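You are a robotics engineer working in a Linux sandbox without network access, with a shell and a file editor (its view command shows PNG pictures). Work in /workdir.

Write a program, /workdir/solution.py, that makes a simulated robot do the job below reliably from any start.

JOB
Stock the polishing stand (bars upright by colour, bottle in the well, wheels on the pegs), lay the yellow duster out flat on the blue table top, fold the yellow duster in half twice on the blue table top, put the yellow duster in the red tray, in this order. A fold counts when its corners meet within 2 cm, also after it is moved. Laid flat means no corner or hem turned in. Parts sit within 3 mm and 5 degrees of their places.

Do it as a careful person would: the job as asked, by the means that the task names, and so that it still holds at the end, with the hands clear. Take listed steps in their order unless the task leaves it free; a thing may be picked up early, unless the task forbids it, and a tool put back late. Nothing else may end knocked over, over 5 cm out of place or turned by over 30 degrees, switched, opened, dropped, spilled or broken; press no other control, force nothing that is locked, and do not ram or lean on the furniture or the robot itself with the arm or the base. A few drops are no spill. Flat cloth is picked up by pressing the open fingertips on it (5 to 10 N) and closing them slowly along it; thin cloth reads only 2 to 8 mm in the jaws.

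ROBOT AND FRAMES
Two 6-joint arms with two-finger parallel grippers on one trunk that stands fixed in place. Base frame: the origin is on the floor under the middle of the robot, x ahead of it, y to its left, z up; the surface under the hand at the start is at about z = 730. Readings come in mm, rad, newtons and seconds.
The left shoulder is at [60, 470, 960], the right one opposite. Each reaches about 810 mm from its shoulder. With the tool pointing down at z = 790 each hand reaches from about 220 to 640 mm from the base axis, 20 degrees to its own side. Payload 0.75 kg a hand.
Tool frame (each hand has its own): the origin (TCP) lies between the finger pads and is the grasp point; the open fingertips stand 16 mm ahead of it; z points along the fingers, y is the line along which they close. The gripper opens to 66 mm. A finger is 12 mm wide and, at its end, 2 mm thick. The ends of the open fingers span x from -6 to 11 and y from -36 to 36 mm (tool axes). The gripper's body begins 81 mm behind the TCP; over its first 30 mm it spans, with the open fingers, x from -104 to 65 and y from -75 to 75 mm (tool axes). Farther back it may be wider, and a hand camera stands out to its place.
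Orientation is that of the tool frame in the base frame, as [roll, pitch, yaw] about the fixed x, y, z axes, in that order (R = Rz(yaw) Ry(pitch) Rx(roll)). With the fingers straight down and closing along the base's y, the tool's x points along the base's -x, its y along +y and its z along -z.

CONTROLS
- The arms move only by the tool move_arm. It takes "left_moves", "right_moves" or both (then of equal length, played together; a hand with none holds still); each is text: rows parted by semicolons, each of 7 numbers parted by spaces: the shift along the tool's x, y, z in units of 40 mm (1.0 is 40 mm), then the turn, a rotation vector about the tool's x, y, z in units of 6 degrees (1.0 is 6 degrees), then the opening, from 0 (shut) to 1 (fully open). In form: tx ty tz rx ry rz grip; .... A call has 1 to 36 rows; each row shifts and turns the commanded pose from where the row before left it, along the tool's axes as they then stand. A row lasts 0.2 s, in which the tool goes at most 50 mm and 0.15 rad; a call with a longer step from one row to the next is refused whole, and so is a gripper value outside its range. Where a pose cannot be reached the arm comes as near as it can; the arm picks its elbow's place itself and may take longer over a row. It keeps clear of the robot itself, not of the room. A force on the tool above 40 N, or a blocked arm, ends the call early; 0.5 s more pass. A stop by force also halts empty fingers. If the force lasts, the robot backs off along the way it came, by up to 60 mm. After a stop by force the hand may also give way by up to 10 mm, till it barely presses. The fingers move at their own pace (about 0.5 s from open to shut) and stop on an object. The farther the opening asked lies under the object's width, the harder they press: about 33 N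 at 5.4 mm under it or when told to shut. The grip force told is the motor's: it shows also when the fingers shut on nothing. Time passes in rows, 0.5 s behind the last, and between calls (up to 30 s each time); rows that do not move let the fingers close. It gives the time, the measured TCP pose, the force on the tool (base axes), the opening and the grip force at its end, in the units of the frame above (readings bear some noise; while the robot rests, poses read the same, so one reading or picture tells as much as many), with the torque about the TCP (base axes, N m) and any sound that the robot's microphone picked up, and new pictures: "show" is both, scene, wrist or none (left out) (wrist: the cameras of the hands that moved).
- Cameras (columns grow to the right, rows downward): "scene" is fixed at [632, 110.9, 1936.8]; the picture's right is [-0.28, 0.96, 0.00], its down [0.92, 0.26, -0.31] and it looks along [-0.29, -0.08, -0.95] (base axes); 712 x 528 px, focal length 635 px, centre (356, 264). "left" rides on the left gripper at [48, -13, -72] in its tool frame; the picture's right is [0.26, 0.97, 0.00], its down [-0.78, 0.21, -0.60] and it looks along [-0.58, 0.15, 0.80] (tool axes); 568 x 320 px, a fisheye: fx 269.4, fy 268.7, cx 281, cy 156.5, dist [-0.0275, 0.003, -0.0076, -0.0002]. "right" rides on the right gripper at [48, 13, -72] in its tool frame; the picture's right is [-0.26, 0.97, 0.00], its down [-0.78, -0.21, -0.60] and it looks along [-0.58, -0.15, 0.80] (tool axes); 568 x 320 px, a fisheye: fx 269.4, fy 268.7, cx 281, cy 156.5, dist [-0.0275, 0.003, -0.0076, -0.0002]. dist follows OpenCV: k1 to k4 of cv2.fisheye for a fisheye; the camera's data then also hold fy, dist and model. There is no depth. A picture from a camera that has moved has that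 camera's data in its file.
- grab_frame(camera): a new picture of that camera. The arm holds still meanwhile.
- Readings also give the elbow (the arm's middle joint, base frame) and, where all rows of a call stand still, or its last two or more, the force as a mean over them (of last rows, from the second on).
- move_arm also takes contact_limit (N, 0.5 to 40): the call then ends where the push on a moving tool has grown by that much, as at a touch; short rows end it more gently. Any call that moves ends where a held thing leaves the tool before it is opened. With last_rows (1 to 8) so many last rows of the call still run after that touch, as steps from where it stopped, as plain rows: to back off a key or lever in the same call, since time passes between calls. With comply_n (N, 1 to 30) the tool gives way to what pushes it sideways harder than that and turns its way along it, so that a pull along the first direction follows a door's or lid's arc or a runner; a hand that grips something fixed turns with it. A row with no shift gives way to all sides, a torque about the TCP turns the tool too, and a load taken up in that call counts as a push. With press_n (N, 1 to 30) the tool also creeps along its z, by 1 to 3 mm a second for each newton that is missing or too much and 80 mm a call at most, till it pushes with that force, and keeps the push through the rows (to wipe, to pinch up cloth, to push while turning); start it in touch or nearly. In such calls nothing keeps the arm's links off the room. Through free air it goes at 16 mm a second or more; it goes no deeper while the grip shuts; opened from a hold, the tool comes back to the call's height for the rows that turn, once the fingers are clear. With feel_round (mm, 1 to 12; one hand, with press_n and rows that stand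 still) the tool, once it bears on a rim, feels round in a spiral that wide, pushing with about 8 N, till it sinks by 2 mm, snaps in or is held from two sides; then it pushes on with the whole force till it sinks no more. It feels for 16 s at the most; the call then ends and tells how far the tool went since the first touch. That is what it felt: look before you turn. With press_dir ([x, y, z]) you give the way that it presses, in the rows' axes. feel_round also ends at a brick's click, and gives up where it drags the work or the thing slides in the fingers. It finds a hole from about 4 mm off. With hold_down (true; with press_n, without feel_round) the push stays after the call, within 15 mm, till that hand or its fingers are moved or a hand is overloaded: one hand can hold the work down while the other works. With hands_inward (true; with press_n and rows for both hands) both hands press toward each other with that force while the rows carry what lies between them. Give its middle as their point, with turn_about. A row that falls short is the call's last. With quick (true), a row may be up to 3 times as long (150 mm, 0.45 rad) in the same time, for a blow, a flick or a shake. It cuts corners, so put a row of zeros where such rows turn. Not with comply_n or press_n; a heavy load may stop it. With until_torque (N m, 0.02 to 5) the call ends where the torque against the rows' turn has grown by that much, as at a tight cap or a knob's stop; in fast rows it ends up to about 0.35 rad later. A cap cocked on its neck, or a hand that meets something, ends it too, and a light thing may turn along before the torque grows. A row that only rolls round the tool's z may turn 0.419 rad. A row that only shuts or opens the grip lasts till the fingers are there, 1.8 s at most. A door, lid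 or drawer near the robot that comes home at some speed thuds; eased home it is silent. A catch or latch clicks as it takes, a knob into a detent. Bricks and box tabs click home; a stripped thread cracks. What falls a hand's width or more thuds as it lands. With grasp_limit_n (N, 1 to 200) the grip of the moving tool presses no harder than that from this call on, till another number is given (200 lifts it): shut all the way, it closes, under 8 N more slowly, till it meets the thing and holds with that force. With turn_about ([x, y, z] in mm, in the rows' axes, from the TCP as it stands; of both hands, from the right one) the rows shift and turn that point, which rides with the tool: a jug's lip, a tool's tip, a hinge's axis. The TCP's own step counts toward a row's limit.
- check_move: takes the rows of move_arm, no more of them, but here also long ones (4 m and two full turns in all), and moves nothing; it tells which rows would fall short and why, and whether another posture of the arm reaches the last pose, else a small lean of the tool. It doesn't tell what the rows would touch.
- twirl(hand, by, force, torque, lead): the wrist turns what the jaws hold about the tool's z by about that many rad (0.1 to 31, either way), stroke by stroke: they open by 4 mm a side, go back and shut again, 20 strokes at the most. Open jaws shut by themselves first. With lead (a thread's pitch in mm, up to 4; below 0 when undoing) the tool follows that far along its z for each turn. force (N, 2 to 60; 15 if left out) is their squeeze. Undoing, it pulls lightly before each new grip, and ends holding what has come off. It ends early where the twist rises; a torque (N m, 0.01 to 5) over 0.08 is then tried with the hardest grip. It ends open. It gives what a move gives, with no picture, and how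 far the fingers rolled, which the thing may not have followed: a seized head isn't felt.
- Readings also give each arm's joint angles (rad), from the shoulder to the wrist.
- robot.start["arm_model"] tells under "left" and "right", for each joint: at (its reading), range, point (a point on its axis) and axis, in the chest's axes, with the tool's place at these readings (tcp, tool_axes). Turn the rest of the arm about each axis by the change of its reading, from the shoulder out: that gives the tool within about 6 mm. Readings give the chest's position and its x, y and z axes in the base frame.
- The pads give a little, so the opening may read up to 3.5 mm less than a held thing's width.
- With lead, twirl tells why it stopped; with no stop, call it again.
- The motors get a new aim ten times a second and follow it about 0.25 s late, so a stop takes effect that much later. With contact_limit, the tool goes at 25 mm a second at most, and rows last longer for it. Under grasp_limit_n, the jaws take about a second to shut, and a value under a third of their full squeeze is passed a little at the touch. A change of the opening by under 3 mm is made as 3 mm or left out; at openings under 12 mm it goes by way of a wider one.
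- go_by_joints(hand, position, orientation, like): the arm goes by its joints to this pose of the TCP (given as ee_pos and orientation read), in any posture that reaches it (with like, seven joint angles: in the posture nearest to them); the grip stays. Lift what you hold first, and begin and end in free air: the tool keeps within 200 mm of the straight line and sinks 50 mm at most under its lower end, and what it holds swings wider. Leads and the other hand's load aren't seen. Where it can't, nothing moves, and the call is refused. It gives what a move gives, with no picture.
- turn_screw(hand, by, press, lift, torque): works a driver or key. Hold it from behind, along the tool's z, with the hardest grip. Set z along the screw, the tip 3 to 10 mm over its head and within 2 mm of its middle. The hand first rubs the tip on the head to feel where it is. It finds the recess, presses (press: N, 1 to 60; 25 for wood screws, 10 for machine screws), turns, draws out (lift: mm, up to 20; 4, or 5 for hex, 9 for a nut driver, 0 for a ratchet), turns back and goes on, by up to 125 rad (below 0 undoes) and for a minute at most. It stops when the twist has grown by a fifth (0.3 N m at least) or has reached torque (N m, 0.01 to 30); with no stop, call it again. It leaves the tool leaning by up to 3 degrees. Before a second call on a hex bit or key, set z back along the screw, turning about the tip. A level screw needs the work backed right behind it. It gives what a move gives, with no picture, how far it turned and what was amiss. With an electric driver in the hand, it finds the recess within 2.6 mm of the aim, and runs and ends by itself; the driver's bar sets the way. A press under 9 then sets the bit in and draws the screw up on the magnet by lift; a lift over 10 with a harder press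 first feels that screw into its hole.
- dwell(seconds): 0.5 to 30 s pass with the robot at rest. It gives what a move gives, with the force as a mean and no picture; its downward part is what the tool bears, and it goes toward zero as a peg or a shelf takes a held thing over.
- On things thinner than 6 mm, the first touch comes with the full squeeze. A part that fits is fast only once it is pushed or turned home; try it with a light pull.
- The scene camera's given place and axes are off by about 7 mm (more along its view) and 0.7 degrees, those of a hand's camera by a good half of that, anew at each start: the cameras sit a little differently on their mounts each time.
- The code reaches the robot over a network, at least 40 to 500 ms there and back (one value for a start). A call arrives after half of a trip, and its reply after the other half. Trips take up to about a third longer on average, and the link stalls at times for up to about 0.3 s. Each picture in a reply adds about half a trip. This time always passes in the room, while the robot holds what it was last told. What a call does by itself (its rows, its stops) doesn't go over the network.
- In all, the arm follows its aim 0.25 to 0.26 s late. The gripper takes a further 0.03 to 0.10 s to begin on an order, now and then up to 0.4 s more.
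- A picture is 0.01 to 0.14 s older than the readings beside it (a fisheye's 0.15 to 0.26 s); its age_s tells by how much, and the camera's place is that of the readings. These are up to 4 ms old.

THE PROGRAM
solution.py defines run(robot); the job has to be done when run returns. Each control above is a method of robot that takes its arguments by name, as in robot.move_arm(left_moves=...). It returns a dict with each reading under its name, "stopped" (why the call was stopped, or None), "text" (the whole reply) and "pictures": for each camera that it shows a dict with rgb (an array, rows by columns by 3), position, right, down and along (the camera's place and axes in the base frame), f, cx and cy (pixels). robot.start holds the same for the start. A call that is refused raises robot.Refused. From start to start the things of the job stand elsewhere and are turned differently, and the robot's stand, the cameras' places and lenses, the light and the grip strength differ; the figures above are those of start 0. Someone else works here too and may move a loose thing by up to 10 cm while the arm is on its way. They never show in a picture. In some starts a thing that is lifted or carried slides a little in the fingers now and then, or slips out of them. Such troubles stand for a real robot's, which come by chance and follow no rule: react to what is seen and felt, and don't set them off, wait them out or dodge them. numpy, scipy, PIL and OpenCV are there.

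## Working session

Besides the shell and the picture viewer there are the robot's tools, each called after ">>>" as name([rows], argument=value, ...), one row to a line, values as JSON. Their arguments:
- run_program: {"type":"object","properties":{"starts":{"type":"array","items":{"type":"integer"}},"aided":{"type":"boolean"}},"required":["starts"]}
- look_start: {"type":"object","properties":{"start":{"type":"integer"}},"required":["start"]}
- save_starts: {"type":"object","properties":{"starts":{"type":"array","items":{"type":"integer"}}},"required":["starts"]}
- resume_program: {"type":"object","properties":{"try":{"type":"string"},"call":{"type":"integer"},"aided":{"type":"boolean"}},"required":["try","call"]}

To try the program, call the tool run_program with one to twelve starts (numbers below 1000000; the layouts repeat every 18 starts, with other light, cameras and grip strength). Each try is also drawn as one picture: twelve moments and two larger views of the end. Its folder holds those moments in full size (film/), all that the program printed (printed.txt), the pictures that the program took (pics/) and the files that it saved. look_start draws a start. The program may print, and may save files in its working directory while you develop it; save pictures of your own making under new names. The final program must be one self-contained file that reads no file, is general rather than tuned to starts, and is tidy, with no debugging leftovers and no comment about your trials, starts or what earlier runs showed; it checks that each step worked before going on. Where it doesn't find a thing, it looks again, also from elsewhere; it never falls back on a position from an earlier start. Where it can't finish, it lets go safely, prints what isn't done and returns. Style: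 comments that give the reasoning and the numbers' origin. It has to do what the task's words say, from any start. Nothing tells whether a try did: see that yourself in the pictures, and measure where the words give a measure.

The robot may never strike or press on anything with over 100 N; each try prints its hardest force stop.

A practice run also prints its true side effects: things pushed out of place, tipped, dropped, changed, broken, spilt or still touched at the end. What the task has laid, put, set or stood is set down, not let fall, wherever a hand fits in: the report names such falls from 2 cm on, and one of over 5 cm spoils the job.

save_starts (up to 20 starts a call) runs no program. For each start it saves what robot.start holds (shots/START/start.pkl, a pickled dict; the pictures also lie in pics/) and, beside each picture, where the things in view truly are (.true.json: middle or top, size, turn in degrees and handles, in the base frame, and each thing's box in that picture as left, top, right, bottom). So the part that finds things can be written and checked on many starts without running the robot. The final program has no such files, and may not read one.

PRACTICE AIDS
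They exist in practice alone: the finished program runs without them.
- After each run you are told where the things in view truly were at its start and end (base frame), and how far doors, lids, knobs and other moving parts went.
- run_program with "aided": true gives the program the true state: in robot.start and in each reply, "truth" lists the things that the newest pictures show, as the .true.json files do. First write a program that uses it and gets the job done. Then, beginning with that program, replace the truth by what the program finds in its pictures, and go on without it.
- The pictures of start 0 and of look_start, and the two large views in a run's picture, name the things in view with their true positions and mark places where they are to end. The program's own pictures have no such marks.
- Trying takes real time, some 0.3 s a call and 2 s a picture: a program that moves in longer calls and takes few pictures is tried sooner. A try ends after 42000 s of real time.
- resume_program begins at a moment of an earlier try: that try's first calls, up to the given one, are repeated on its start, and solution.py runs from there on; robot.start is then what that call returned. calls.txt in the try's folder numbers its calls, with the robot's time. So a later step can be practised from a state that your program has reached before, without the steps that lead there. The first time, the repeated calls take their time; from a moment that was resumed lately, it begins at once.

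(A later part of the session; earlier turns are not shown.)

```bash
cd /workdir && sed -n 1061,1530p solution.py
```

```text
        seen = []
        for colour, kind in KINDS.items():
            found = []
            for blob, area in patches(view, colour, region & ~grown(stand, 2) if kind == "wheel" else region):
                # From a bar's end face (750 mm2) to its broadside (2900), less what may be hidden.
                part = part_in(view, blob, colour) if 450 < area < 5000 else None
                if part and self.on_stand(part.pose.p, -3):
                    part = part_in(view, blob, colour, PLATE_TOP)
                if part and part.match > 0.62 and self.over_table(part.pose.p, -5):
                    found.append(part)
            found.sort(key=lambda part: -part.match)
            seen += found[:len(PEGS) if kind == "wheel" else 1]
        return seen

    def notice(self, view):
        """Bring the loose parts up to date with a picture. Returns those that it shows."""
        def plain(part):
            shown = view.shows(view.project(part.points)).mean()
            return shown > 0.7 and norm(part.pose.p - view.pose.p) < 380 if view.arm else shown > 0.55

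        def same(a, b):
            return a.colour == b.colour and (a.kind != "wheel" or norm(a.pose.p - b.pose.p) < 40)

        def gone(part):
            return plain(part) and not view.painted(part.colour)[view.silhouette(part.points)].mean() > 0.25

        seen = [part for part in self.parts_seen(view) if plain(part)]
        if view.arm is None:
            self.heap = view.lift(mask_pixels(grown(view.painted("yellow"), -1))[::10], 10)
        self.loose = seen + [old for old in self.loose if not any(same(old, new) for new in seen) and not gone(old)]
        return seen


# ---------------------------------------------------------------- keeping the hand clear

TIP_X = 3.4                             # the middle of the fingertips along the tool's x
FLIGHT = 105.0                          # over the table; the tallest thing, the bottle in its well, is 86


def spaced(*ranges):
    return np.array(list(itertools.product(*(np.linspace(a, b, int((b - a) / 14) + 2) if b > a else [a]
                                             for a, b in ranges))))


# The gripper's body as described, and a box round the camera.
HAND_BODY = np.vstack([spaced((-104, 65), (-75, 75), (-81, -81)), spaced((30, 72), (-34, 34), (-61, -61)),
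                       spaced((72, 72), (-34, 34), (-110, -75)), spaced((65, 65), (-75, 75), (-125, -95)),
                       spaced((-104, -104), (-40, 40), (-125, -95)), spaced((45, 45), (-40, 40), (-200, -140))])


def hand_points(width):
    """Points on the hand in the tool frame. The fingers widen and thicken from their tips on."""
    fingers = [(x, side * (width / 2 + out), TIP - up) for up in range(0, 76, 6) for side in (-1, 1)
               for x in (-1.4 - 0.19 * up, 8.2 + 0.15 * up) for out in (0.0, 2 + 0.6 * up)]
    return np.vstack([fingers, HAND_BODY])


class Columns:
    """Obstacles as upright columns: (pose, half sizes, rounding, top over the table) each."""

    def __init__(self, columns):
        self.middles = np.array([pose.p[:2] for pose, *_ in columns])
        self.turns = np.exp(-1j * np.array([pose.yaw for pose, *_ in columns]))
        self.halves, self.radii, self.tops = (np.array([column[k] for column in columns], float) for k in (1, 2, 3))

    def clearance(self, points):
        local = ((points[:, None, :2] - self.middles) @ (1, 1j)) * self.turns
        dx, dy = np.abs(local.real) - self.halves[:, 0], np.abs(local.imag) - self.halves[:, 1]
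        aside = np.hypot(dx.clip(0), dy.clip(0)) + np.maximum(dx, dy).clip(None, 0) - self.radii
        over = points[:, 2:] - TABLE_Z - self.tops
        return (np.hypot(aside.clip(0), over.clip(0)) + np.maximum(aside, over).clip(None, 0)).min()


class Pilot(Finder):
    """Moves the hands between the things."""

    def obstacles(self, but=None):
        stand = self.stand
        columns = [(on_table(PLATFORM_X - 500, 0), (500, 590), 0, PLATFORM_Z - TABLE_Z),
                   (self.table * Pose((TABLE_HALF[0] + 470, 0, 0)), (500, 2000), 0, 2000),    # the wall's rails
                   (stand * Pose((np.mean(RACK[:2]), np.mean(RACK[2:]), 0)),
                    (np.ptp(RACK[:2]) / 2, np.ptp(RACK[2:]) / 2), 0, RACK_TOP),
                   (stand * Pose((*WELL, 0)), (0, 0), WELL_RADIUS, RACK_TOP)]
        columns += [(stand * Pose((*peg, 0)), (0, 0), 5, PEG_TOP) for peg in PEGS]
        columns += [(self.tray * Pose(R=rot_z(k * np.pi / 2)) * Pose((TRAY_HALF - 3, 0, 0)), (3, TRAY_HALF), 0, TRAY_RIM)
                    for k in range(4)]
        for part in self.loose + self.seated:
            if part is but:
                continue
            top = part.points[:, 2].max() - TABLE_Z
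            if part.upright and part.kind != "bar":
                columns.append((part.pose, (0, 0), SHAPES[part.kind][:, 0].max(), top))
            else:
                (x, y), size, angle = cv2.minAreaRect(part.points[:, :2].astype(np.float32))
                columns.append((on_table(x, y, angle * DEG), np.divide(size, 2), 0, top))
        return Columns(columns)

    def fly(self, arm, goal, load=np.zeros((0, 3)), opening=None, but=None):
        """Swing to a goal, by the lowest arc that keeps the hand and its load (tool frame) clear."""
        columns, here = self.obstacles(but), arm.pose
        points = np.vstack([hand_points(max(arm.width, opening or 0)), load])
        enough = min(15.0, columns.clearance(here(points)) - 3, columns.clearance(goal(points)) - 3)
        ways = []
        for height in (0, FLIGHT + 10, FLIGHT + 50, FLIGHT + 100):
            a, b = (pose.raised(max(0.0, TABLE_Z + height - pose(points)[:, 2].min())) for pose in (here, goal))
            path = (line(here, a) if a.p[2] > here.p[2] else []) + arm.swing(b, a)
            path += line(b, goal) if b.p[2] > goal.p[2] else []
            ways.append((min(columns.clearance(pose(points)) for pose in path), path))
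            if ways[-1][0] > enough:
                break
        return self.play({arm: max(ways, key=lambda way: way[0])[1]}, None if opening is None else {arm: opening})


# ---------------------------------------------------------------- stocking the stand

SYMMETRIES = {"bar": [np.eye(3), np.diag([-1, -1, 1]), np.diag([1, -1, -1]), np.diag([-1, 1, -1])],
              "bottle": [rot_z(k * 15 * DEG) for k in range(24)]}
SYMMETRIES["wheel"] = SYMMETRIES["bottle"]
# N. The plastic bottle gets a light grip; a wheel needs a firm one, or the peg's top tips it in the jaws.
SQUEEZE = {"bar": 28.0, "bottle": 20.0, "wheel": 40.0}


class Grip:
    """A way to hold a kind of part: `tool` is the tool's pose in the part's frame."""

    def __init__(self, kind, heading, lean):
        # The fingers cross the part's axis at `cross` and end `beyond` it: high on a bar and clear of
        # the rack, on the bottle's straight side, and with 3 mm to spare under them on a wheel.
        cross, beyond = {"bar": (23.0, 12.0), "bottle": (2.0, 12.0), "wheel": (1.5, 5.5)}[kind]
        if lean < -40 * DEG:
            beyond = 5.0                # these grips are for a fallen part, which lies low
        R = hand_turn(heading, lean)
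        self.tool = Pose(cross * UP + R @ (-TIP_X, 0, beyond - TIP), R)
        self.width = np.ptp(SHAPES[kind] @ R[:, 1])
        self.opening = min(FULL_OPEN, self.width + 16)
        self.square = abs(np.sin(2 * heading)) < 0.1


# Leaning forward lengthens the reach. A fallen part is stood up by leaning from +42 to -48 degrees.
LEANS = np.radians([0, 8, 16, 24, 31, 37, 42, 46, 50, -12, -24, -36, -48, -62, -76, -90])
# Where a bar's faces can't be got at, it is taken across a diagonal and moved into the open.
DIAGONAL = np.arctan2(11, 17)
GRIPS = {kind: [Grip(kind, heading, lean) for lean in LEANS for heading in headings]
         for kind, headings in (("bar", (0, np.pi / 2, DIAGONAL, -DIAGONAL)), ("bottle", [0]), ("wheel", [0]))}


def hovering(tool, height):
    """The tool drawn back along the fingers till their tips are so high over the table."""
    tips = tool((TIP_X, 0, TIP))[2] - TABLE_Z
    return tool.backed(max(0.0, height - tips) / -tool.R[2, 2])


class Seat:
    """A part's place. `rim` is how far over it the part meets the pocket, well or peg."""

    def __init__(self, colour, pose, rim=0.0):
        self.colour, self.pose, self.rim = colour, pose, rim


class Stocker(Pilot):

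    def tag_colours(self):
        """The colour of each pocket's tag."""
        order = max(itertools.permutations(range(3)), key=lambda order: self.tag_votes[range(3), order].sum())
        return [BAR_COLOURS[k] for k in order]

    def seats(self):
        """Bars, bottle, wheels. The far seats come first, so that no filled one is in the hand's way."""
        def seat(colour, xy, top):
            return Seat(colour, self.stand * Pose((*xy, PLATE_TOP - SHAPES[KINDS[colour]][:, 2].min())), top - PLATE_TOP)

        def far_first(seats):
            return sorted(seats, key=lambda seat: -norm(seat.pose.p - self.right.shoulder))

        return (far_first([seat(colour, pocket, RACK_TOP) for colour, pocket in zip(self.tag_colours(), POCKETS)])
                + [seat("red", WELL, RACK_TOP)] + far_first([seat("grey", peg, PEG_TOP) for peg in PEGS]))

    def merit(self, arm, tool, opening, underside, columns):
        """How well a hand fits at a pose, and the gap that it leaves to other things; None if it can't be there."""
        if abs(tool.R[2, 1]) > 0.2 or tool.R[2, 2] > -0.55 or arm.room(tool) < 0:
            return None
        hover = hovering(tool, FLIGHT)
        room = min(arm.room(pose) for pose in (tool, hover, tool.raised(FLIGHT)))
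        points = hand_points(opening)
        floor = np.maximum(underside, TABLE_Z + PLATE_TOP * self.on_stand(tool(points), 1))
        if room < 0 or (tool(points)[:, 2] - floor).min() < 2 or tool(HAND_BODY)[:, 2].min() < underside + 12:
            return None
        gap = min(columns.clearance(pose(points)) for pose in (tool, tool.toward(hover, 0.5), hover))
        q = arm.solve(tool)
        lean = np.arccos(min(1.0, -tool.R[2, 2]))
        return min(gap, 14) + 30 * min(room, 0.2) - 7 * lean - 2 * abs(q[3]) - 1.5 * abs(q[5]), gap

    def holds(self, part, pose, spare, least, among=None):
        """For each arm and grip, or for those `among`, the best tool pose at a part's pose, with a gap of at least `least`."""
        columns, best = self.obstacles(part), {}
        underside = pose(SHAPES[part.kind])[:, 2].min()
        for (arm, grip), turn in itertools.product(among or itertools.product(self.arms, GRIPS[part.kind]), SYMMETRIES[part.kind]):
            tool = pose * Pose(R=turn) * grip.tool
            merit = self.merit(arm, tool, min(grip.width + spare, FULL_OPEN), underside, columns)
            if merit and merit[1] >= least and merit[0] > best.get((arm, grip), (-99,))[0]:
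                best[arm, grip] = merit[0], tool
        return best

    def free_spots(self, part):
        """Places on the table where a part can be set down to be taken anew, the roomiest nearby first."""
        columns, spots = self.obstacles(part), []
        for x, y in itertools.product(range(-190, 120, 40), range(-440, 200, 40)):
            spot = self.table((x, y, 0))
            gap = min(columns.clearance(spot[None]), norm(self.heap - spot).min(initial=999))
            if gap > 55 and not self.on_stand(spot, 45) and norm(spot - self.tray.p) > TRAY_HALF:
                spots.append((min(gap, 110) - 0.08 * norm(spot - part.pose.p), spot[:2]))
        return [spot for _, spot in sorted(spots, key=lambda pair: -pair[0])[:30]]

    def plan(self, part, seat):
        """The next carry on the way to the seat: arm, grip, the tool's pose at both ends, and the goal."""
        def carry(picks, puts, goal):
            common = [key for key in picks if key in puts and (key[1].square or goal is not seat)]
            if common:
                key = max(common, key=lambda key: picks[key][0] + puts[key][0] + 30 * key[1].square)
                return (*key, picks[key][1], puts[key][1], goal)
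            return None

        for least in (7.0, 2.0):
            picks, finals = self.holds(part, part.pose, 16, least), self.holds(part, seat.pose, 8, least)
            if carry(picks, finals, seat):
                return carry(picks, finals, seat)
            # No one grip suits both ends: go by way of a free spot, turning the part or standing it up.
            yaws = self.stand.yaw + np.radians((0, 90, 45, 135) if part.kind == "bar" else [0])
            spots = self.free_spots(part) if picks and finals else []
            for spot, yaw in itertools.product(spots, yaws):
                stop = Seat(part.colour, resting(part.kind, *spot, yaw))
                first = carry(picks, self.holds(part, stop.pose, 16, 10.0, picks), stop)
                if first and carry(self.holds(part, stop.pose, 16, 10.0, finals), finals, seat):
                    return first
            for spot in [] if part.upright else spots:
                standing = self.holds(part, resting(part.kind, *spot), 16, 10.0)
                for yaw in np.radians(range(0, 360, 45)) if standing else ():
                    stop = Seat(part.colour, Pose(at(spot, part.pose.p[2] - TABLE_Z), rot_z(yaw) @ part.pose.R))
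                    first = carry(picks, self.holds(part, stop.pose, 16, 10.0, picks), stop)
                    if first and carry(self.holds(part, stop.pose, 16, 10.0, standing), standing, stop):
                        return first
        return None

    def inspect(self, spot):
        """Look at a spot of the table with the nearer hand's camera."""
        arm = min(self.arms, key=lambda arm: norm(arm.shoulder - spot))
        for yaw, lean in ((0, 0), (0, 25), (70, 0), (-70, 0), (130, 0), (-130, 0)):
            pose = self.viewpoint(arm, spot, np.arctan2(*(spot - arm.shoulder)[1::-1]) + yaw * DEG, lean * DEG, 200)
            if pose:
                self.park(self.other(arm))
                self.fly(arm, pose, opening=FULL_OPEN)
                self.notice(self.look(arm))
                return

    def search(self, colour, closely):
        """Look for loose parts of a colour: from above, then with the hands out of the way, then with them."""
        def found():
            return [part for part in self.loose if part.colour == colour]

        self.notice(self.look())
        if not found():
            self.park()
            self.notice(self.look())
        for y, x in itertools.product(range(-400, 401, 160), (-150, 60)):
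            if not found():
                self.inspect(self.table((x, y, 0)))
        for part in found():
            if closely or not part.upright:     # from above, a fallen part and a standing one may look alike
                self.inspect(part.pose.p)
        return found()

    def pick(self, arm, part, grip, tool):
        """Take a part. Returns it as last seen, or None if it isn't where the plan had it or isn't gripped."""
        self.park(self.other(arm))
        top = part.points[:, 2].max() - TABLE_Z
        self.fly(arm, hovering(tool, FLIGHT + 10), opening=FULL_OPEN)
        for height in (top + 14, 0):
            view = self.look(arm)
            near = [new for new in (self.notice(view) if height else []) if new.colour == part.colour
                    and norm(new.pose.p - part.pose.p) < 15]
            seen = near[0] if near else tracked(view, part)
            turns = [rotvec(seen.pose.R @ turn @ part.pose.R.T) for turn in SYMMETRIES[part.kind]] if seen else [UP]
            turn = min(turns, key=norm) * (part.kind == "bar" or not part.upright)
            self.loose = [other for other in self.loose if other is not part and other is not seen] + [seen] * bool(seen)
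            if not seen or norm(turn) > 15 * DEG:
                self.go(arm, hovering(tool, FLIGHT + 10))
                return None
            turn = rot_z(turn[2])
            tool, part = Pose(seen.pose.p + turn @ (tool.p - part.pose.p), turn @ tool.R), seen
            if height:
                self.go(arm, hovering(tool, height), speed=15, opening=grip.opening)
        self.go(arm, tool.backed(8), speed=10)
        self.go(arm, tool, speed=5)
        self.hold_still({arm: 0}, 2, grasp_limit_n=SQUEEZE[part.kind])
        if not (-7 if grip.square else -25) < arm.width - grip.width < 2.5:
            self.hold_still({arm: grip.opening})
            self.go(arm, hovering(tool, FLIGHT + 10), speed=15)
            return None
        return part

    def held_pose(self, view, part, held):
        """Where the part sits in the tool frame, given where it last sat; None if the picture doesn't tell.

        Between the jaws it can slide along the tool's x and z, and turn about y.
        """
        view, hand, shape = copy.copy(view), view.arm.pose, COLOURED[part.kind]
        view.clear = view.clear.copy()
        for colour, (_, y) in zip(self.tag_colours(), POCKETS):
            if colour == part.colour:   # the tag would pass for a piece of the bar
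                view.cover(self.stand(box_points(*TAG_X, y - TAG_HALF, y + TAG_HALF, RACK_TOP, RACK_TOP)), 6)

        def slid(start):
            return lambda v: hand * Pose(v[:3], rot(v[3:])) * start

        def spread(mm, degrees):
            return mm, 0.7, mm, 0.7 * DEG, degrees * DEG, 0.7 * DEG

        down = -hand.R[2] * (1, 0, 1)
        starts = [Pose(slide * down + (x, 0, 0), rot_y(turn * DEG)) * held for slide, x, turn in
                  ((0, 0, 0), (5, 0, 0), (11, 0, 0), (3, 5, 0), (0, -5, 0), (-7, 0, 0), (18, 0, 0), (26, 0, 0), (2, 0, 10), (2, 0, -10))]
        near = grown(view.silhouette(hand(held(SHAPES[part.kind]))), 50) & view.clear
        outlines = [Outline(view, blob) for blob, _ in itertools.islice(patches(view, part.colour, near), int(part.kind != "wheel"))]
        starts[1:1] = [hand.inv() * outline.fit(shape, slid(held), spread(10, 15)) for outline in outlines]
        best, score = None, 0.35
        for start in starts:
            pose, share = sharpened(view, part.kind, slid(start), spread(3, 2), (7, 4, 2, 2))
            # Edges of the background can fit a pose as well, so a larger change has to fit better.
            sits = hand.inv() * pose
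            share -= min(0.15, norm(sits.p - held.p) / 80 + norm(rotvec(sits.R @ held.R.T)) / 2)
            if share > score and all(outline.match(pose(shape)) > 0.7 for outline in outlines):
                best, score = sits, share
            if score > 0.7:
                break
        return best

    def stand_shift(self, view, hidden):
        """What carries the stand from its calibrated place to where this picture has it."""
        for body in [hidden] + [part.points for part in self.seated + self.loose]:
            view.cover(body, 4)
        guess = self.seen_from(view, "stand")
        x, hits, sought = fit_edges(view, STAND_EDGES, lambda x: guess.moved(x[:3], x[3:]),
                                    [2.0] * 3 + [0.3 * DEG] * 3, (6, 4, 2, 2))
        if hits < max(25, 0.5 * sought):
            return Pose()
        return view.pose * guess.moved(x[:3], x[3:]).inv() * self.stand.inv()

    def lower(self, arm, tool, rim):
        """Take the held part down to where the tool is at `tool`. True if it gets there."""
        def over():
            return arm.pose.p[2] - tool.p[2]

        def aside():
            return norm((arm.pose.p - tool.p)[:2])

        # Each call starts from the measured pose, so short steps take out the joints' lag. They all
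        # go down: after a step up the shoulder would stick while the wrist swings the part outward.
        self.go(arm, tool.raised(rim + 15), speed=10)
        while over() > rim + 4.5 and arm.width > 10:
            before = over()
            if self.play({arm: [tool.raised(before - 4.0)]}) or (over() > before - 0.3 and arm.force[2] > 20):
                return False
        if aside() > 5 or arm.width < 10:
            return False
        self.press(arm, 4, over())
        if over() > rim - 6 > 0 and aside() < 4 and arm.width > 10:
            self.hold_still({arm: 0}, 3, press_n=5, press_dir=list(arm.aim_R.T @ -UP), feel_round=4)
        if 2.5 < over() < max(rim - 6, 10) and arm.width > 10:
            self.press(arm, 10, over())
        return over() < max(5.0, 0.3 * rim) and aside() < 6 and arm.width > 10

    def refuge(self, arm, part, held):
        """A place to set the held part down: upright in a free spot, else back where it came from."""
        columns = self.obstacles()
        for spot, yaw in itertools.product(self.free_spots(part), np.radians(range(0, 360, 30))):
            pose = resting(part.kind, *spot, yaw)
            merit = self.merit(arm, pose * held.inv(), FULL_OPEN, TABLE_Z, columns)
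            if merit and merit[1] > 5 and arm.room(pose * held.inv()) > 0.05:
                return Seat(part.colour, pose)
        return Seat(part.colour, part.pose)

    def put(self, arm, part, grip, tool, seat):
        """Carry the part just gripped to a seat and leave it there. False if it has to be found anew."""
        held, aim = grip.tool.inv(), tool * grip.tool.inv()
        shape = SHAPES[part.kind]
        held = Pose(arm.pose.inv()(part.pose.p) * (1, 0, 1), held.R)
        self.loose = [other for other in self.loose if other is not part]
        # Straight up, unless something stands so close that the part is better drawn out along the fingers.
        here, columns = arm.pose, self.obstacles()
        gaps = [columns.clearance(pose(held(shape))) for pose in (here.raised(30), here.backed(30))]
        self.go(arm, here.raised(FLIGHT) if gaps[0] > min(8.0, gaps[1]) else here.backed(FLIGHT), speed=20)
        for tries_left in range(5, -1, -1):
            # A part that has turned in the jaws may have put its seat out of reach.
            if tries_left == 1 or arm.room(aim * held.inv()) < -0.04:
                seat = self.refuge(arm, part, held)
                aim = seat.pose
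            # From back along the fingers the camera has both the part and the stand in view.
            tool = aim * held.inv()
            if arm.width > 10:
                self.fly(arm, tool.backed((seat.rim + 32) / -tool.R[2, 2]), held(shape))
            if arm.width < 10:
                self.hold_still({arm: FULL_OPEN})
                self.park(arm)
                return False
            view = self.look(arm)
            held = self.held_pose(view, part, held) or held
            shift = self.stand_shift(view, arm.pose(held(shape))) if seat.rim else Pose()
            tool = shift * aim * held.inv()
            if tries_left and arm.room(aim * held.inv()) < -0.04:
                continue
            self.go(arm, Pose(at(tool.p, arm.pose.p[2] - TABLE_Z), tool.R), speed=15)
            if self.lower(arm, tool, seat.rim) or not tries_left:
                break
            self.go(arm, tool.raised(seat.rim + 32), speed=10)
        self.hold_still({arm: min(FULL_OPEN, grip.width + (8 if seat.rim else 16))}, 2)
        self.go(arm, hovering(tool, aim(shape)[:, 2].max() - TABLE_Z + 20), speed=10)
        self.go(arm, hovering(tool, FLIGHT + 10), opening=FULL_OPEN)
        placed = Part(part.colour, aim)
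        if seat.rim and tracked(self.look(arm), Part(part.colour, shift * aim)):
            self.seated.append(placed)
            return True
        if not seat.rim:
            self.loose.append(placed)
        return False

    def fill(self, seat):
        """Bring a part to its seat. False if none can be got at, or none stays there."""
        trouble = False
        for _ in range(8):
            plans = [(part, self.plan(part, seat)) for part in self.search(seat.colour, trouble)]
            plans = [(part, plan) for part, plan in plans if plan]
            if not plans and trouble:
                break
            trouble = True
            if not plans:
                continue
            part, (arm, grip, pick, put, goal) = max(plans, key=lambda pair: pair[1][4] is seat)
            part = self.pick(arm, part, grip, pick)
            if part and self.put(arm, part, grip, put, goal):
                return True
        return False

    def empty_seats(self):
        return [seat for seat in self.seats() if all(norm(part.pose.p - seat.pose.p) > 10 for part in self.seated)]

    def check_stand(self):
        """Forget the seated parts that no close picture shows at their places."""
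        missing = self.seated
        for yaw, lean in ((0, 0), (50, 10), (-45, 0), (25, 30), (80, 25), (10, -20)):
            pose = self.viewpoint(self.right, self.stand.p, yaw * DEG, lean * DEG, 170)
            if missing and pose:
                self.fly(self.right, pose, opening=FULL_OPEN)
                view = self.look(self.right)
                missing = [part for part in missing if not tracked(view, part)]
        self.seated = [part for part in self.seated if part not in missing]

    def stock(self):
        """Fill the empty seats, and make sure that all parts sit in the end."""
        for _ in range(3):
            # A fallen part may be hemmed in by others, so its seat is tried again whenever another is filled.
            for _ in self.seats():
                if not any(self.fill(seat) for seat in self.empty_seats()):
                    break
            self.check_stand()
            self.park()
            if not self.empty_seats():
                return
        raise Failed("it lacks: " + ", ".join(KINDS[seat.colour] for seat in self.empty_seats()))


# ---------------------------------------------------------------- seeing the duster
```

```bash
cd /workdir && awk 'length>136{print NR": "$0}' solution.py; cp solution.py /tmp/clean_179.py; cat > dev/cutoff.py <<'E'


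import time
_T0, _LIMIT = [0.0], 93 * 60
class _Cut(Exception): pass
def _age(): return time.time() - _T0[0]
def _log(*a):
    with open('out.txt', 'a') as f: f.write('[%d] %s\n' % (_age(), ' '.join(map(str, a))))
_next, _unfold, _send, _gap, _run, _attempt = Spreader.next_move, Folder.unfold, Mover.send, Folder.close_gap, run, Worker.attempt
def _next2(self, *a):
    if _age() > _LIMIT:
        self.moves_left = 0; print('TIME CUT-OFF'); raise Failed('time')
    r = _next(self, *a); _log('MOVE', r[0]); return r
def _unfold2(self):
    if _age() > _LIMIT: raise Failed('TIME CUT-OFF')
    _log('UNFOLD', self.moves_left); return _unfold(self)
def _send2(self, *a):
    if _age() > _LIMIT + 270: raise _Cut
    return _send(self, *a)
def _gap2(self, cloth, end, height):
    r = _gap(self, cloth, end, height); _log('GAP', height, round(float(r))); return r
def _attempt2(self, work, words):
    r = _attempt(self, work, words); _log('DONE' if r else 'UNDONE', words); return r
def _step(name):
    f = getattr(Folder, name)
    def g(self, cloth):
        _log('STEP', name); return f(self, cloth)
    setattr(Folder, name, g)
for _n in ('fold_first', 'fold_second', 'into_tray'): _step(_n)
Spreader.next_move, Folder.unfold, Mover.send, Folder.close_gap, Worker.attempt = _next2, _unfold2, _send2, _gap2, _attempt2
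def run(robot):
    _T0[0] = time.time()
    try:
        _run(robot)
    except _Cut:
        print('HARD TIME CUT-OFF')
E
cat dev/cutoff.py >> solution.py; python3 -c "import solution"; grep -n "w0" dev/debug.py | head -3
```

```text
1380:                   ((0, 0, 0), (5, 0, 0), (11, 0, 0), (3, 5, 0), (0, -5, 0), (-7, 0, 0), (18, 0, 0), (26, 0, 0), (2, 0, 10), (2, 0, -10))]
1700:                 fit = least_squares(lambda v: v[0] + v[1] * along[near] / 100 - aside[near], [0, 0], loss="cauchy").x if near.any() else (0, 0)
1747:         offsets = (depths[:, None, None] + slopes[:, None] * steps)[..., None] * np.r_[inward, 0] + (26 + steps[:, None]) * np.r_[along, 0]
1906:             askew = rot(offs[first] * max(0.0, 1 - k / max(12, 0.6 * calm_rows)))     # what the hand is turned otherwise goes out on the way
1944:             reaching(arm, (x, y, z) + side * span / 2 * rot_z(turn / 200) @ (0, np.cos(rise), np.sin(rise)), turn / 200 - side * np.pi / 2,
2141:         whole = all(self.close_look(corner, out, LAYER, (-40, -30)).pointed(corner, out) for corner, out in zip(corners, unit(corners - cloth.middle)))
2231:         outline, ends = ((points - cloth.middle) @ rot_z(needed / stages)[:2, :2].T for points in (cloth.outline, np.array([hem.start, hem.end])))
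2272:         places = [(-corner.inward, [(corner.point + (HEM_END + deeper) * leg + (HEM_DEPTH + deeper) * unit(other - other @ leg * leg), leg)
2345:         for arm, flip, turn, lean, first in itertools.product(self.arms, (1, -1), range(-30, 31, 15), range(-36, 37, 9), (0, -10, -20, -30)):
2500:                 letter, move = ("S", lambda: self.stretch(cloth)) if flat else self.next_move(cloth, done, (cloth.area - area) / SIDE ** 2)
2597:         self.play({arm: [arm.pose.moved((-width / 2, 0, 0)) for width in widths] for arm in self.arms}, dict.fromkeys(self.arms, widths))
2598:         self.play({arm: through([arm.pose, *(levelled(arm.pose, at(tips(arm)[:2] - 28 * X, floor + height)) for height in (12, 70))], 10)
2645:         last = max(pitch for pitch in range(-30, 41, 2) if pitch == -30 or arm.room(tips_at(goal - (0, 25, 0), heading, 0, pitch * DEG)) > 0.02)
2648:                         radius * np.sin(angle * DEG) + LAYER * (1 + angle / 90)), heading / DEG, 0, np.interp(angle, (40, 90, 130), (45, 0, -last)))
4:_STATE = {'n': 0, 't': 0, 'log': [], 'w0': time.time()}
6:    print('[%d %.0fs %.0fw]' % (_STATE['n'], _STATE['t'], time.time() - _STATE['w0']), *[('%.2f' % w if isinstance(w, float) else w) for w in words], file=_OUT, flush=True)
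```

>>> run_program(starts=[266,267,268,269,270,271,272,273,274,275,276,277], aided=false)

```text
start 266: the program ran to its end; ended at 3757 s after 1380 calls; force stops 0; side effects: none; picture: runs/181_start266/film.png
truly, at the start (base frame, mm): compound bar middle [445.0, 32.0, 766.0], turned 137.0 degrees; compound bar middle [444.0, -128.0, 766.0], turned -6.0 degrees; compound bar middle [417.0, -54.0, 766.0], turned -107.0 degrees; felt wheel middle [330.0, 157.0, 739.0], turned -156.0 degrees; felt wheel middle [351.0, -107.0, 739.0], turned -137.0 degrees; felt wheel middle [327.0, -242.0, 739.0], turned 165.0 degrees; polish bottle middle [398.0, -195.0, 770.0], turned 3.0 degrees; yellow duster middle [512.0, 187.0, 750.0], its own corners [[528.0, 154.0, 734.0], [502.0, 55.0, 733.0], [471.0, 214.0, 771.0], [568.0, 287.0, 731.0]], 30% lying open; blue table top top [493.0, 180.0, 730.0], turned 90.0 degrees; red tray top [450.0, 475.0, 734.0], turned 90.0 degrees; red tray middle [450.0, 475.0, 742.0], turned -90.0 degrees
truly, at the end (base frame, mm): compound bar middle [562.0, -41.0, 774.0], turned 91.0 degrees; compound bar middle [562.0, -102.0, 774.0], turned 91.0 degrees; compound bar middle [562.0, -162.0, 774.0], turned -89.0 degrees; felt wheel middle [500.0, -130.0, 747.0], turned 147.0 degrees; felt wheel middle [500.0, -45.0, 747.0], turned -155.0 degrees; felt wheel middle [500.0, -214.0, 747.0], turned 140.0 degrees; polish bottle middle [561.0, -230.0, 778.0], turned 20.0 degrees; yellow duster middle [471.0, 180.0, 740.0], its own corners [[510.0, 43.0, 742.0], [495.0, 289.0, 760.0], [502.0, 295.0, 731.0], [499.0, 58.0, 736.0]], 29% lying open; blue table top top [493.0, 180.0, 730.0], turned 90.0 degrees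; red tray top [450.0, 475.0, 734.0], turned 90.0 degrees; brown spares box left lid wing middle [332.0, -585.0, 731.0], turned to 0.0 degrees (shut 90.0, open 0.0); brown spares box left back ear middle [322.0, -695.0, 731.0], turned to 0.0 degrees (shut 90.0, open 0.0); brown spares box lid middle [428.0, -588.0, 731.0], turned to 0.0 degrees (shut 90.0, open 0.0); brown spares box back wall middle [428.0, -695.0, 731.0], turned to -0.0 degrees (shut 90.0, open 0.0); white tray middle [192.0, 782.0, 740.0], turned 0.0 degrees; brown spares box left side middle [321.0, -807.0, 731.0], turned to 0.0 degrees (shut 90.0, open 0.0)
truly, parts that move: brown spares box left back ear turns from 90 (shut) to 0 (open) degrees: 0 at the start, 0 to 0 on the way, 0 at the end; brown spares box left lid wing turns from 90 (shut) to 0 (open) degrees: 0 at the start, 0 to 0 on the way, 0 at the end; brown spares box lid turns from 90 (shut) to 0 (open) degrees: 0 at the start, 0 to 0 on the way, 0 at the end; brown spares box back wall turns from 90 (shut) to 0 (open) degrees: -0 at the start, -0 to -0 on the way, -0 at the end; brown spares box left side turns from 90 (shut) to 0 (open) degrees: 0 at the start, 0 to 0 on the way, 0 at the end; brown spares box lid flap turns from 90 (shut) to 0 (open) degrees: 0 at the start, 0 to 0 on the way, 0 at the end; brown spares box right lid wing turns from 90 (shut) to 0 (open) degrees: 0 at the start, 0 to 0 on the way, 0 at the end; brown spares box right back ear turns from 90 (shut) to 0 (open) degrees: 0 at the start, 0 to 0 on the way, 0 at the end
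The duster came out untidy, and is spread anew.
The duster came out untidy, and is spread anew.
The duster came out untidy, and is spread anew.
The duster came out untidy, and is spread anew.
The duster came out untidy, and is spread anew.
The duster came out untidy, and is spread anew.
TIME CUT-OFF
Not done: folding the duster and putting it in the tray (it would not come to lie flat, or not fold neatly).

start 267: the program ran to its end; ended at 1994 s after 771 calls; force stops 0; side effects: none; picture: runs/181_start267/film.png
truly, at the start (base frame, mm): compound bar middle [278.0, -211.0, 766.0], turned -1.0 degrees; compound bar middle [361.0, -339.0, 766.0], turned -139.0 degrees; compound bar middle [455.0, -104.0, 766.0], turned 71.0 degrees; felt wheel middle [339.0, -164.0, 739.0], turned -2.0 degrees; felt wheel middle [256.0, -295.0, 739.0], turned 87.0 degrees; felt wheel middle [259.0, -405.0, 739.0], turned 161.0 degrees; polish bottle middle [374.0, -437.0, 770.0], turned 135.0 degrees; yellow duster middle [432.0, 44.0, 746.0], its own corners [[447.0, 16.0, 731.0], [398.0, -89.0, 746.0], [387.0, 67.0, 766.0], [510.0, 132.0, 731.0]], 31% lying open; blue table top top [442.0, 30.0, 730.0], turned 90.0 degrees; red tray top [400.0, 325.0, 734.0], turned 90.0 degrees; red tray middle [400.0, 325.0, 742.0], turned -90.0 degrees
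truly, at the end (base frame, mm): compound bar middle [512.0, -192.0, 774.0], turned -90.0 degrees; compound bar middle [513.0, -252.0, 774.0], turned -90.0 degrees; compound bar middle [512.0, -312.0, 774.0], turned 92.0 degrees; felt wheel middle [450.0, -196.0, 747.0], turned -38.0 degrees; felt wheel middle [450.0, -280.0, 747.0], turned 67.0 degrees; felt wheel middle [450.0, -364.0, 747.0], turned 178.0 degrees; polish bottle middle [511.0, -380.0, 778.0], turned -177.0 degrees; yellow duster middle [400.0, 326.0, 739.0], its own corners [[476.0, 258.0, 739.0], [471.0, 262.0, 738.0], [472.0, 275.0, 741.0], [434.0, 285.0, 738.0]], 26% lying open; blue table top top [442.0, 30.0, 730.0], turned 90.0 degrees; red tray top [400.0, 325.0, 734.0], turned 90.0 degrees; brown spares box left lid wing middle [282.0, -735.0, 731.0], turned to 0.0 degrees (shut 90.0, open 0.0); brown spares box lid flap middle [378.0, -636.0, 731.0], turned to 0.0 degrees (shut 90.0, open 0.0); white tray middle [142.0, 632.0, 740.0], turned 0.0 degrees; brown spares box lid middle [378.0, -738.0, 731.0], turned to 0.0 degrees (shut 90.0, open 0.0); clothes brush middle [152.0, 820.0, 778.0], turned 14.0 degrees; brown spares box left back ear middle [272.0, -845.0, 731.0], turned to 0.0 degrees (shut 90.0, open 0.0)
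truly, parts that move: brown spares box left lid wing turns from 90 (shut) to 0 (open) degrees: 0 at the start, 0 to 0 on the way, 0 at the end; brown spares box lid flap turns from 90 (shut) to 0 (open) degrees: 0 at the start, 0 to 0 on the way, 0 at the end; brown spares box lid turns from 90 (shut) to 0 (open) degrees: 0 at the start, 0 to 0 on the way, 0 at the end; brown spares box right lid wing turns from 90 (shut) to 0 (open) degrees: 0 at the start, 0 to 0 on the way, 0 at the end; brown spares box left back ear turns from 90 (shut) to 0 (open) degrees: 0 at the start, 0 to 0 on the way, 0 at the end; brown spares box back wall turns from 90 (shut) to 0 (open) degrees: -0 at the start, -0 to -0 on the way, -0 at the end
The duster came out untidy, and is spread anew.

start 268: the program ran to its end; ended at 3907 s after 1240 calls; force stops 0; side effects: none; picture: runs/181_start268/film.png
truly, at the start (base frame, mm): compound bar middle [360.0, -129.0, 766.0], turned 3.0 degrees; compound bar middle [372.0, -204.0, 766.0], turned -154.0 degrees; compound bar middle [310.0, -19.0, 766.0], turned -135.0 degrees; felt wheel middle [278.0, -126.0, 739.0], turned 48.0 degrees; felt wheel middle [266.0, -218.0, 739.0], turned 81.0 degrees; felt wheel middle [254.0, -313.0, 739.0], turned 100.0 degrees; polish bottle middle [352.0, -348.0, 770.0], turned 39.0 degrees; yellow duster middle [416.0, 105.0, 744.0], its own corners [[435.0, 77.0, 731.0], [417.0, -27.0, 731.0], [353.0, 119.0, 752.0], [447.0, 214.0, 732.0]], 32% lying open; blue table top top [442.0, 80.0, 730.0], turned 90.0 degrees; red tray top [400.0, 375.0, 734.0], turned 90.0 degrees; red tray middle [400.0, 375.0, 742.0], turned -90.0 degrees
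truly, at the end (base frame, mm): compound bar middle [512.0, -141.0, 774.0], turned -90.0 degrees; compound bar middle [513.0, -202.0, 774.0], turned -90.0 degrees; compound bar middle [512.0, -262.0, 774.0], turned -90.0 degrees; felt wheel middle [449.0, -230.0, 747.0], turned -15.0 degrees; felt wheel middle [450.0, -313.0, 747.0], turned 88.0 degrees; felt wheel middle [450.0, -146.0, 747.0], turned 81.0 degrees; polish bottle middle [511.0, -330.0, 778.0], turned 81.0 degrees; yellow duster middle [392.0, 75.0, 733.0], its own corners [[536.0, 224.0, 731.0], [254.0, 215.0, 737.0], [270.0, -64.0, 731.0], [521.0, -64.0, 741.0]], 93% lying open; blue table top top [442.0, 80.0, 730.0], turned 90.0 degrees; red tray top [400.0, 376.0, 734.0], turned 90.0 degrees; brown spares box left lid wing middle [282.0, -685.0, 731.0], turned to 0.0 degrees (shut 90.0, open 0.0); brown spares box lid flap middle [378.0, -587.0, 731.0], turned to 0.0 degrees (shut 90.0, open 0.0); brown spares box lid middle [378.0, -688.0, 731.0], turned to 0.0 degrees (shut 90.0, open 0.0); brown spares box left back ear middle [272.0, -795.0, 731.0], turned to 0.0 degrees (shut 90.0, open 0.0); white tray middle [142.0, 682.0, 740.0], turned 0.0 degrees; brown spares box back wall middle [378.0, -795.0, 731.0], turned to -0.0 degrees (shut 90.0, open 0.0)
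truly, parts that move: brown spares box left lid wing turns from 90 (shut) to 0 (open) degrees: 0 at the start, 0 to 0 on the way, 0 at the end; brown spares box lid turns from 90 (shut) to 0 (open) degrees: 0 at the start, 0 to 0 on the way, 0 at the end; brown spares box lid flap turns from 90 (shut) to 0 (open) degrees: 0 at the start, 0 to 0 on the way, 0 at the end; brown spares box left back ear turns from 90 (shut) to 0 (open) degrees: 0 at the start, 0 to 0 on the way, 0 at the end; brown spares box back wall turns from 90 (shut) to 0 (open) degrees: -0 at the start, -0 to -0 on the way, -0 at the end; brown spares box right lid wing turns from 90 (shut) to 0 (open) degrees: 0 at the start, 0 to 0 on the way, 0 at the end
The duster came out untidy, and is spread anew.
The duster came out untidy, and is spread anew.
TIME CUT-OFF
Not done: folding the duster and putting it in the tray (it would not come to lie flat, or not fold neatly).

start 269: the program ran to its end; ended at 3807 s after 1357 calls; force stops 2, the hardest at 48 N; side effects: none; picture: runs/181_start269/film.png
truly, at the start (base frame, mm): compound bar middle [407.0, -51.0, 766.0], turned -80.0 degrees; compound bar middle [421.0, -119.0, 766.0], turned -76.0 degrees; compound bar middle [377.0, 6.0, 766.0], turned -104.0 degrees; felt wheel middle [392.0, 130.0, 739.0], turned 67.0 degrees; felt wheel middle [311.0, -42.0, 739.0], turned -116.0 degrees; felt wheel middle [343.0, -187.0, 739.0], turned 129.0 degrees; polish bottle middle [435.0, -209.0, 770.0], turned -18.0 degrees; yellow duster middle [508.0, 230.0, 747.0], its own corners [[535.0, 212.0, 731.0], [530.0, 92.0, 731.0], [436.0, 221.0, 767.0], [556.0, 346.0, 731.0]], 30% lying open; blue table top top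 [493.0, 230.0, 730.0], turned 90.0 degrees; red tray top [450.0, 525.0, 734.0], turned 90.0 degrees; red tray middle [450.0, 525.0, 742.0], turned -90.0 degrees; brown spares box lid flap middle [428.0, -437.0, 731.0], turned to 0.0 degrees (shut 90.0, open 0.0)
truly, at the end (base frame, mm): compound bar middle [563.0, 7.0, 774.0], turned -90.0 degrees; compound bar middle [562.0, -51.0, 774.0], turned -90.0 degrees; compound bar middle [562.0, -112.0, 774.0], turned -89.0 degrees; felt wheel middle [500.0, -79.0, 747.0], turned 29.0 degrees; felt wheel middle [500.0, 4.0, 747.0], turned -84.0 degrees; felt wheel middle [500.0, -164.0, 747.0], turned 95.0 degrees; polish bottle middle [561.0, -180.0, 778.0], turned -5.0 degrees; yellow duster middle [419.0, 240.0, 738.0], its own corners [[430.0, 159.0, 744.0], [585.0, 339.0, 731.0], [407.0, 207.0, 735.0], [238.0, 194.0, 736.0]], 64% lying open; blue table top top [493.0, 230.0, 730.0], turned 90.0 degrees; red tray top [450.0, 527.0, 734.0], turned 90.0 degrees; brown spares box left back ear middle [322.0, -645.0, 731.0], turned to 0.0 degrees (shut 90.0, open 0.0); brown spares box left lid wing middle [332.0, -535.0, 731.0], turned to 0.0 degrees (shut 90.0, open 0.0); brown spares box left side middle [321.0, -757.0, 731.0], turned to 0.0 degrees (shut 90.0, open 0.0); brown spares box back wall middle [428.0, -645.0, 731.0], turned to -0.0 degrees (shut 90.0, open 0.0); brown spares box lid middle [428.0, -538.0, 731.0], turned to 0.0 degrees (shut 90.0, open 0.0); brown spares box middle [428.0, -757.0, 731.0], turned 0.0 degrees
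truly, parts that move: brown spares box lid flap turns from 90 (shut) to 0 (open) degrees: 0 at the start, 0 to 0 on the way, 0 at the end; brown spares box left back ear turns from 90 (shut) to 0 (open) degrees: 0 at the start, 0 to 0 on the way, 0 at the end; brown spares box left lid wing turns from 90 (shut) to 0 (open) degrees: 0 at the start, 0 to 0 on the way, 0 at the end; brown spares box left side turns from 90 (shut) to 0 (open) degrees: 0 at the start, 0 to 0 on the way, 0 at the end; brown spares box back wall turns from 90 (shut) to 0 (open) degrees: -0 at the start, -0 to -0 on the way, -0 at the end; brown spares box lid turns from 90 (shut) to 0 (open) degrees: 0 at the start, 0 to 0 on the way, 0 at the end; brown spares box right lid wing turns from 90 (shut) to 0 (open) degrees: 0 at the start, 0 to 0 on the way, 0 at the end; brown spares box right back ear turns from 90 (shut) to 0 (open) degrees: 0 at the start, 0 to 0 on the way, 0 at the end
The duster came out untidy, and is spread anew.
The duster came out untidy, and is spread anew.
TIME CUT-OFF
Not done: folding the duster and putting it in the tray (it would not come to lie flat, or not fold neatly).

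start 270: the program ran to its end; ended at 981 s after 366 calls; force stops 0; side effects: none; picture: runs/181_start270/film.png
truly, at the start (base frame, mm): compound bar middle [380.0, -221.0, 766.0], turned -118.0 degrees; compound bar middle [386.0, -277.0, 766.0], turned 44.0 degrees; compound bar middle [316.0, 28.0, 766.0], turned 109.0 degrees; felt wheel middle [332.0, -69.0, 739.0], turned 58.0 degrees; felt wheel middle [305.0, -216.0, 739.0], turned 76.0 degrees; felt wheel middle [303.0, -331.0, 739.0], turned 110.0 degrees; polish bottle middle [433.0, -381.0, 770.0], turned -48.0 degrees; yellow duster middle [505.0, 97.0, 750.0], its own corners [[527.0, 59.0, 731.0], [508.0, -37.0, 733.0], [458.0, 104.0, 799.0], [561.0, 197.0, 731.0]], 30% lying open; blue table top top [493.0, 80.0, 730.0], turned 90.0 degrees; red tray top [450.0, 375.0, 734.0], turned 90.0 degrees; red tray middle [450.0, 375.0, 742.0], turned -90.0 degrees
truly, at the end (base frame, mm): compound bar middle [563.0, -143.0, 774.0], turned 90.0 degrees; compound bar middle [562.0, -202.0, 774.0], turned 90.0 degrees; compound bar middle [562.0, -262.0, 774.0], turned 90.0 degrees; felt wheel middle [500.0, -230.0, 747.0], turned 21.0 degrees; felt wheel middle [500.0, -146.0, 747.0], turned 49.0 degrees; felt wheel middle [500.0, -314.0, 747.0], turned 101.0 degrees; polish bottle middle [561.0, -330.0, 778.0], turned -1.0 degrees; yellow duster middle [451.0, 372.0, 738.0], its own corners [[521.0, 304.0, 747.0], [523.0, 299.0, 737.0], [516.0, 301.0, 736.0], [513.0, 305.0, 735.0]], 27% lying open; blue table top top [493.0, 80.0, 730.0], turned 90.0 degrees; red tray top [450.0, 375.0, 734.0], turned 90.0 degrees; brown spares box left lid wing middle [332.0,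 -685.0, 731.0], turned to 0.0 degrees (shut 90.0, open 0.0); white tray middle [192.0, 682.0, 740.0], turned 0.0 degrees; brown spares box lid flap middle [428.0, -587.0, 731.0], turned to 0.0 degrees (shut 90.0, open 0.0); brown spares box lid middle [428.0, -688.0, 731.0], turned to 0.0 degrees (shut 90.0, open 0.0); brown spares box left back ear middle [322.0, -795.0, 731.0], turned to 0.0 degrees (shut 90.0, open 0.0); clothes brush middle [202.0, 870.0, 778.0], turned 14.0 degrees
truly, parts that move: brown spares box left lid wing turns from 90 (shut) to 0 (open) degrees: 0 at the start, 0 to 0 on the way, 0 at the end; brown spares box lid flap turns from 90 (shut) to 0 (open) degrees: 0 at the start, 0 to 0 on the way, 0 at the end; brown spares box lid turns from 90 (shut) to 0 (open) degrees: 0 at the start, 0 to 0 on the way, 0 at the end; brown spares box left back ear turns from 90 (shut) to 0 (open) degrees: 0 at the start, 0 to 0 on the way, 0 at the end; brown spares box right lid wing turns from 90 (shut) to 0 (open) degrees: 0 at the start, 0 to 0 on the way, 0 at the end; brown spares box back wall turns from 90 (shut) to 0 (open) degrees: -0 at the start, -0 to -0 on the way, -0 at the end

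start 271: the program ran to its end; ended at 2010 s after 697 calls; force stops 0; side effects: none; picture: runs/181_start271/film.png
truly, at the start (base frame, mm): compound bar middle [346.0, -251.0, 766.0], turned -25.0 degrees; compound bar middle [393.0, -380.0, 766.0], turned -12.0 degrees; compound bar middle [450.0, -95.0, 766.0], turned 85.0 degrees; felt wheel middle [331.0, -138.0, 739.0], turned 109.0 degrees; felt wheel middle [270.0, -233.0, 739.0], turned -90.0 degrees; felt wheel middle [272.0, -318.0, 739.0], turned 6.0 degrees; polish bottle middle [460.0, -449.0, 770.0], turned 62.0 degrees; yellow duster middle [494.0, 43.0, 746.0], its own corners [[521.0, 18.0, 731.0], [486.0, -81.0, 769.0], [434.0, 42.0, 763.0], [547.0, 149.0, 731.0]], 29% lying open; blue table top top [442.0, 30.0, 730.0], turned 90.0 degrees; red tray top [400.0, 325.0, 734.0], turned 90.0 degrees; red tray middle [400.0, 325.0, 742.0], turned -90.0 degrees
truly, at the end (base frame, mm): compound bar middle [513.0, -191.0, 774.0], turned -90.0 degrees; compound bar middle [513.0, -252.0, 774.0], turned 90.0 degrees; compound bar middle [513.0, -311.0, 774.0], turned 90.0 degrees; felt wheel middle [450.0, -364.0, 747.0], turned 71.0 degrees; felt wheel middle [450.0, -196.0, 747.0], turned -166.0 degrees; felt wheel middle [450.0, -280.0, 747.0], turned 10.0 degrees; polish bottle middle [511.0, -380.0, 778.0], turned 104.0 degrees; yellow duster middle [397.0, 328.0, 738.0], its own corners [[467.0, 263.0, 743.0], [465.0, 258.0, 739.0], [467.0, 257.0, 737.0], [463.0, 261.0, 735.0]], 26% lying open; blue table top top [442.0, 30.0, 730.0], turned 90.0 degrees; red tray top [400.0, 325.0, 734.0], turned 90.0 degrees; brown spares box left lid wing middle [282.0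, -735.0, 731.0], turned to 0.0 degrees (shut 90.0, open 0.0); brown spares box lid flap middle [378.0, -636.0, 731.0], turned to 0.0 degrees (shut 90.0, open 0.0); white tray middle [142.0, 632.0, 740.0], turned 0.0 degrees; brown spares box lid middle [378.0, -738.0, 731.0], turned to 0.0 degrees (shut 90.0, open 0.0); clothes brush middle [152.0, 820.0, 778.0], turned 14.0 degrees; brown spares box left back ear middle [272.0, -845.0, 731.0], turned to 0.0 degrees (shut 90.0, open 0.0)
truly, parts that move: brown spares box left lid wing turns from 90 (shut) to 0 (open) degrees: 0 at the start, 0 to 0 on the way, 0 at the end; brown spares box lid flap turns from 90 (shut) to 0 (open) degrees: 0 at the start, 0 to 0 on the way, 0 at the end; brown spares box lid turns from 90 (shut) to 0 (open) degrees: 0 at the start, 0 to 0 on the way, 0 at the end; brown spares box right lid wing turns from 90 (shut) to 0 (open) degrees: 0 at the start, 0 to 0 on the way, 0 at the end; brown spares box back wall turns from 90 (shut) to 0 (open) degrees: -0 at the start, -0 to -0 on the way, -0 at the end; brown spares box right back ear turns from 90 (shut) to 0 (open) degrees: 0 at the start, 0 to 0 on the way, 0 at the end; brown spares box left back ear turns from 90 (shut) to 0 (open) degrees: 0 at the start, 0 to 0 on the way, 0 at the end
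The duster came out untidy, and is spread anew.

start 272: the program ran to its end; ended at 2893 s after 987 calls; force stops 0; side effects: none; picture: runs/181_start272/film.png
truly, at the start (base frame, mm): compound bar middle [365.0, -97.0, 766.0], turned -58.0 degrees; compound bar middle [350.0, -277.0, 766.0], turned -146.0 degrees; compound bar middle [358.0, 100.0, 766.0], turned -93.0 degrees; felt wheel middle [356.0, 11.0, 739.0], turned 157.0 degrees; felt wheel middle [262.0, -129.0, 739.0], turned -120.0 degrees; felt wheel middle [262.0, -318.0, 739.0], turned -33.0 degrees; polish bottle middle [355.0, -344.0, 770.0], turned -60.0 degrees; yellow duster middle [482.0, 165.0, 745.0], its own corners [[507.0, 137.0, 731.0], [481.0, 27.0, 754.0], [413.0, 162.0, 759.0], [507.0, 285.0, 731.0]], 32% lying open; blue table top top [442.0, 130.0, 730.0], turned 90.0 degrees; red tray top [400.0, 425.0, 734.0], turned 90.0 degrees; red tray middle [400.0, 425.0, 742.0], turned -90.0 degrees
truly, at the end (base frame, mm): compound bar middle [513.0, -91.0, 774.0], turned -90.0 degrees; compound bar middle [512.0, -152.0, 774.0], turned -90.0 degrees; compound bar middle [512.0, -212.0, 774.0], turned -89.0 degrees; felt wheel middle [450.0, -180.0, 747.0], turned 121.0 degrees; felt wheel middle [449.0, -96.0, 747.0], turned 28.0 degrees; felt wheel middle [450.0, -264.0, 747.0], turned 115.0 degrees; polish bottle middle [510.0, -279.0, 778.0], turned -26.0 degrees; yellow duster middle [400.0, 437.0, 740.0], its own corners [[466.0, 364.0, 740.0], [472.0, 376.0, 743.0], [459.0, 358.0, 748.0], [466.0, 379.0, 737.0]], 26% lying open; blue table top top [442.0, 130.0, 730.0], turned 90.0 degrees; red tray top [400.0, 427.0, 734.0], turned 90.0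 degrees; brown spares box left lid wing middle [282.0, -635.0, 731.0], turned to 0.0 degrees (shut 90.0, open 0.0); brown spares box lid middle [378.0, -638.0, 731.0], turned to 0.0 degrees (shut 90.0, open 0.0); brown spares box left back ear middle [272.0, -745.0, 731.0], turned to 0.0 degrees (shut 90.0, open 0.0); brown spares box lid flap middle [378.0, -537.0, 731.0], turned to 0.0 degrees (shut 90.0, open 0.0); brown spares box back wall middle [378.0, -745.0, 731.0], turned to -0.0 degrees (shut 90.0, open 0.0); white tray middle [142.0, 732.0, 740.0], turned 0.0 degrees
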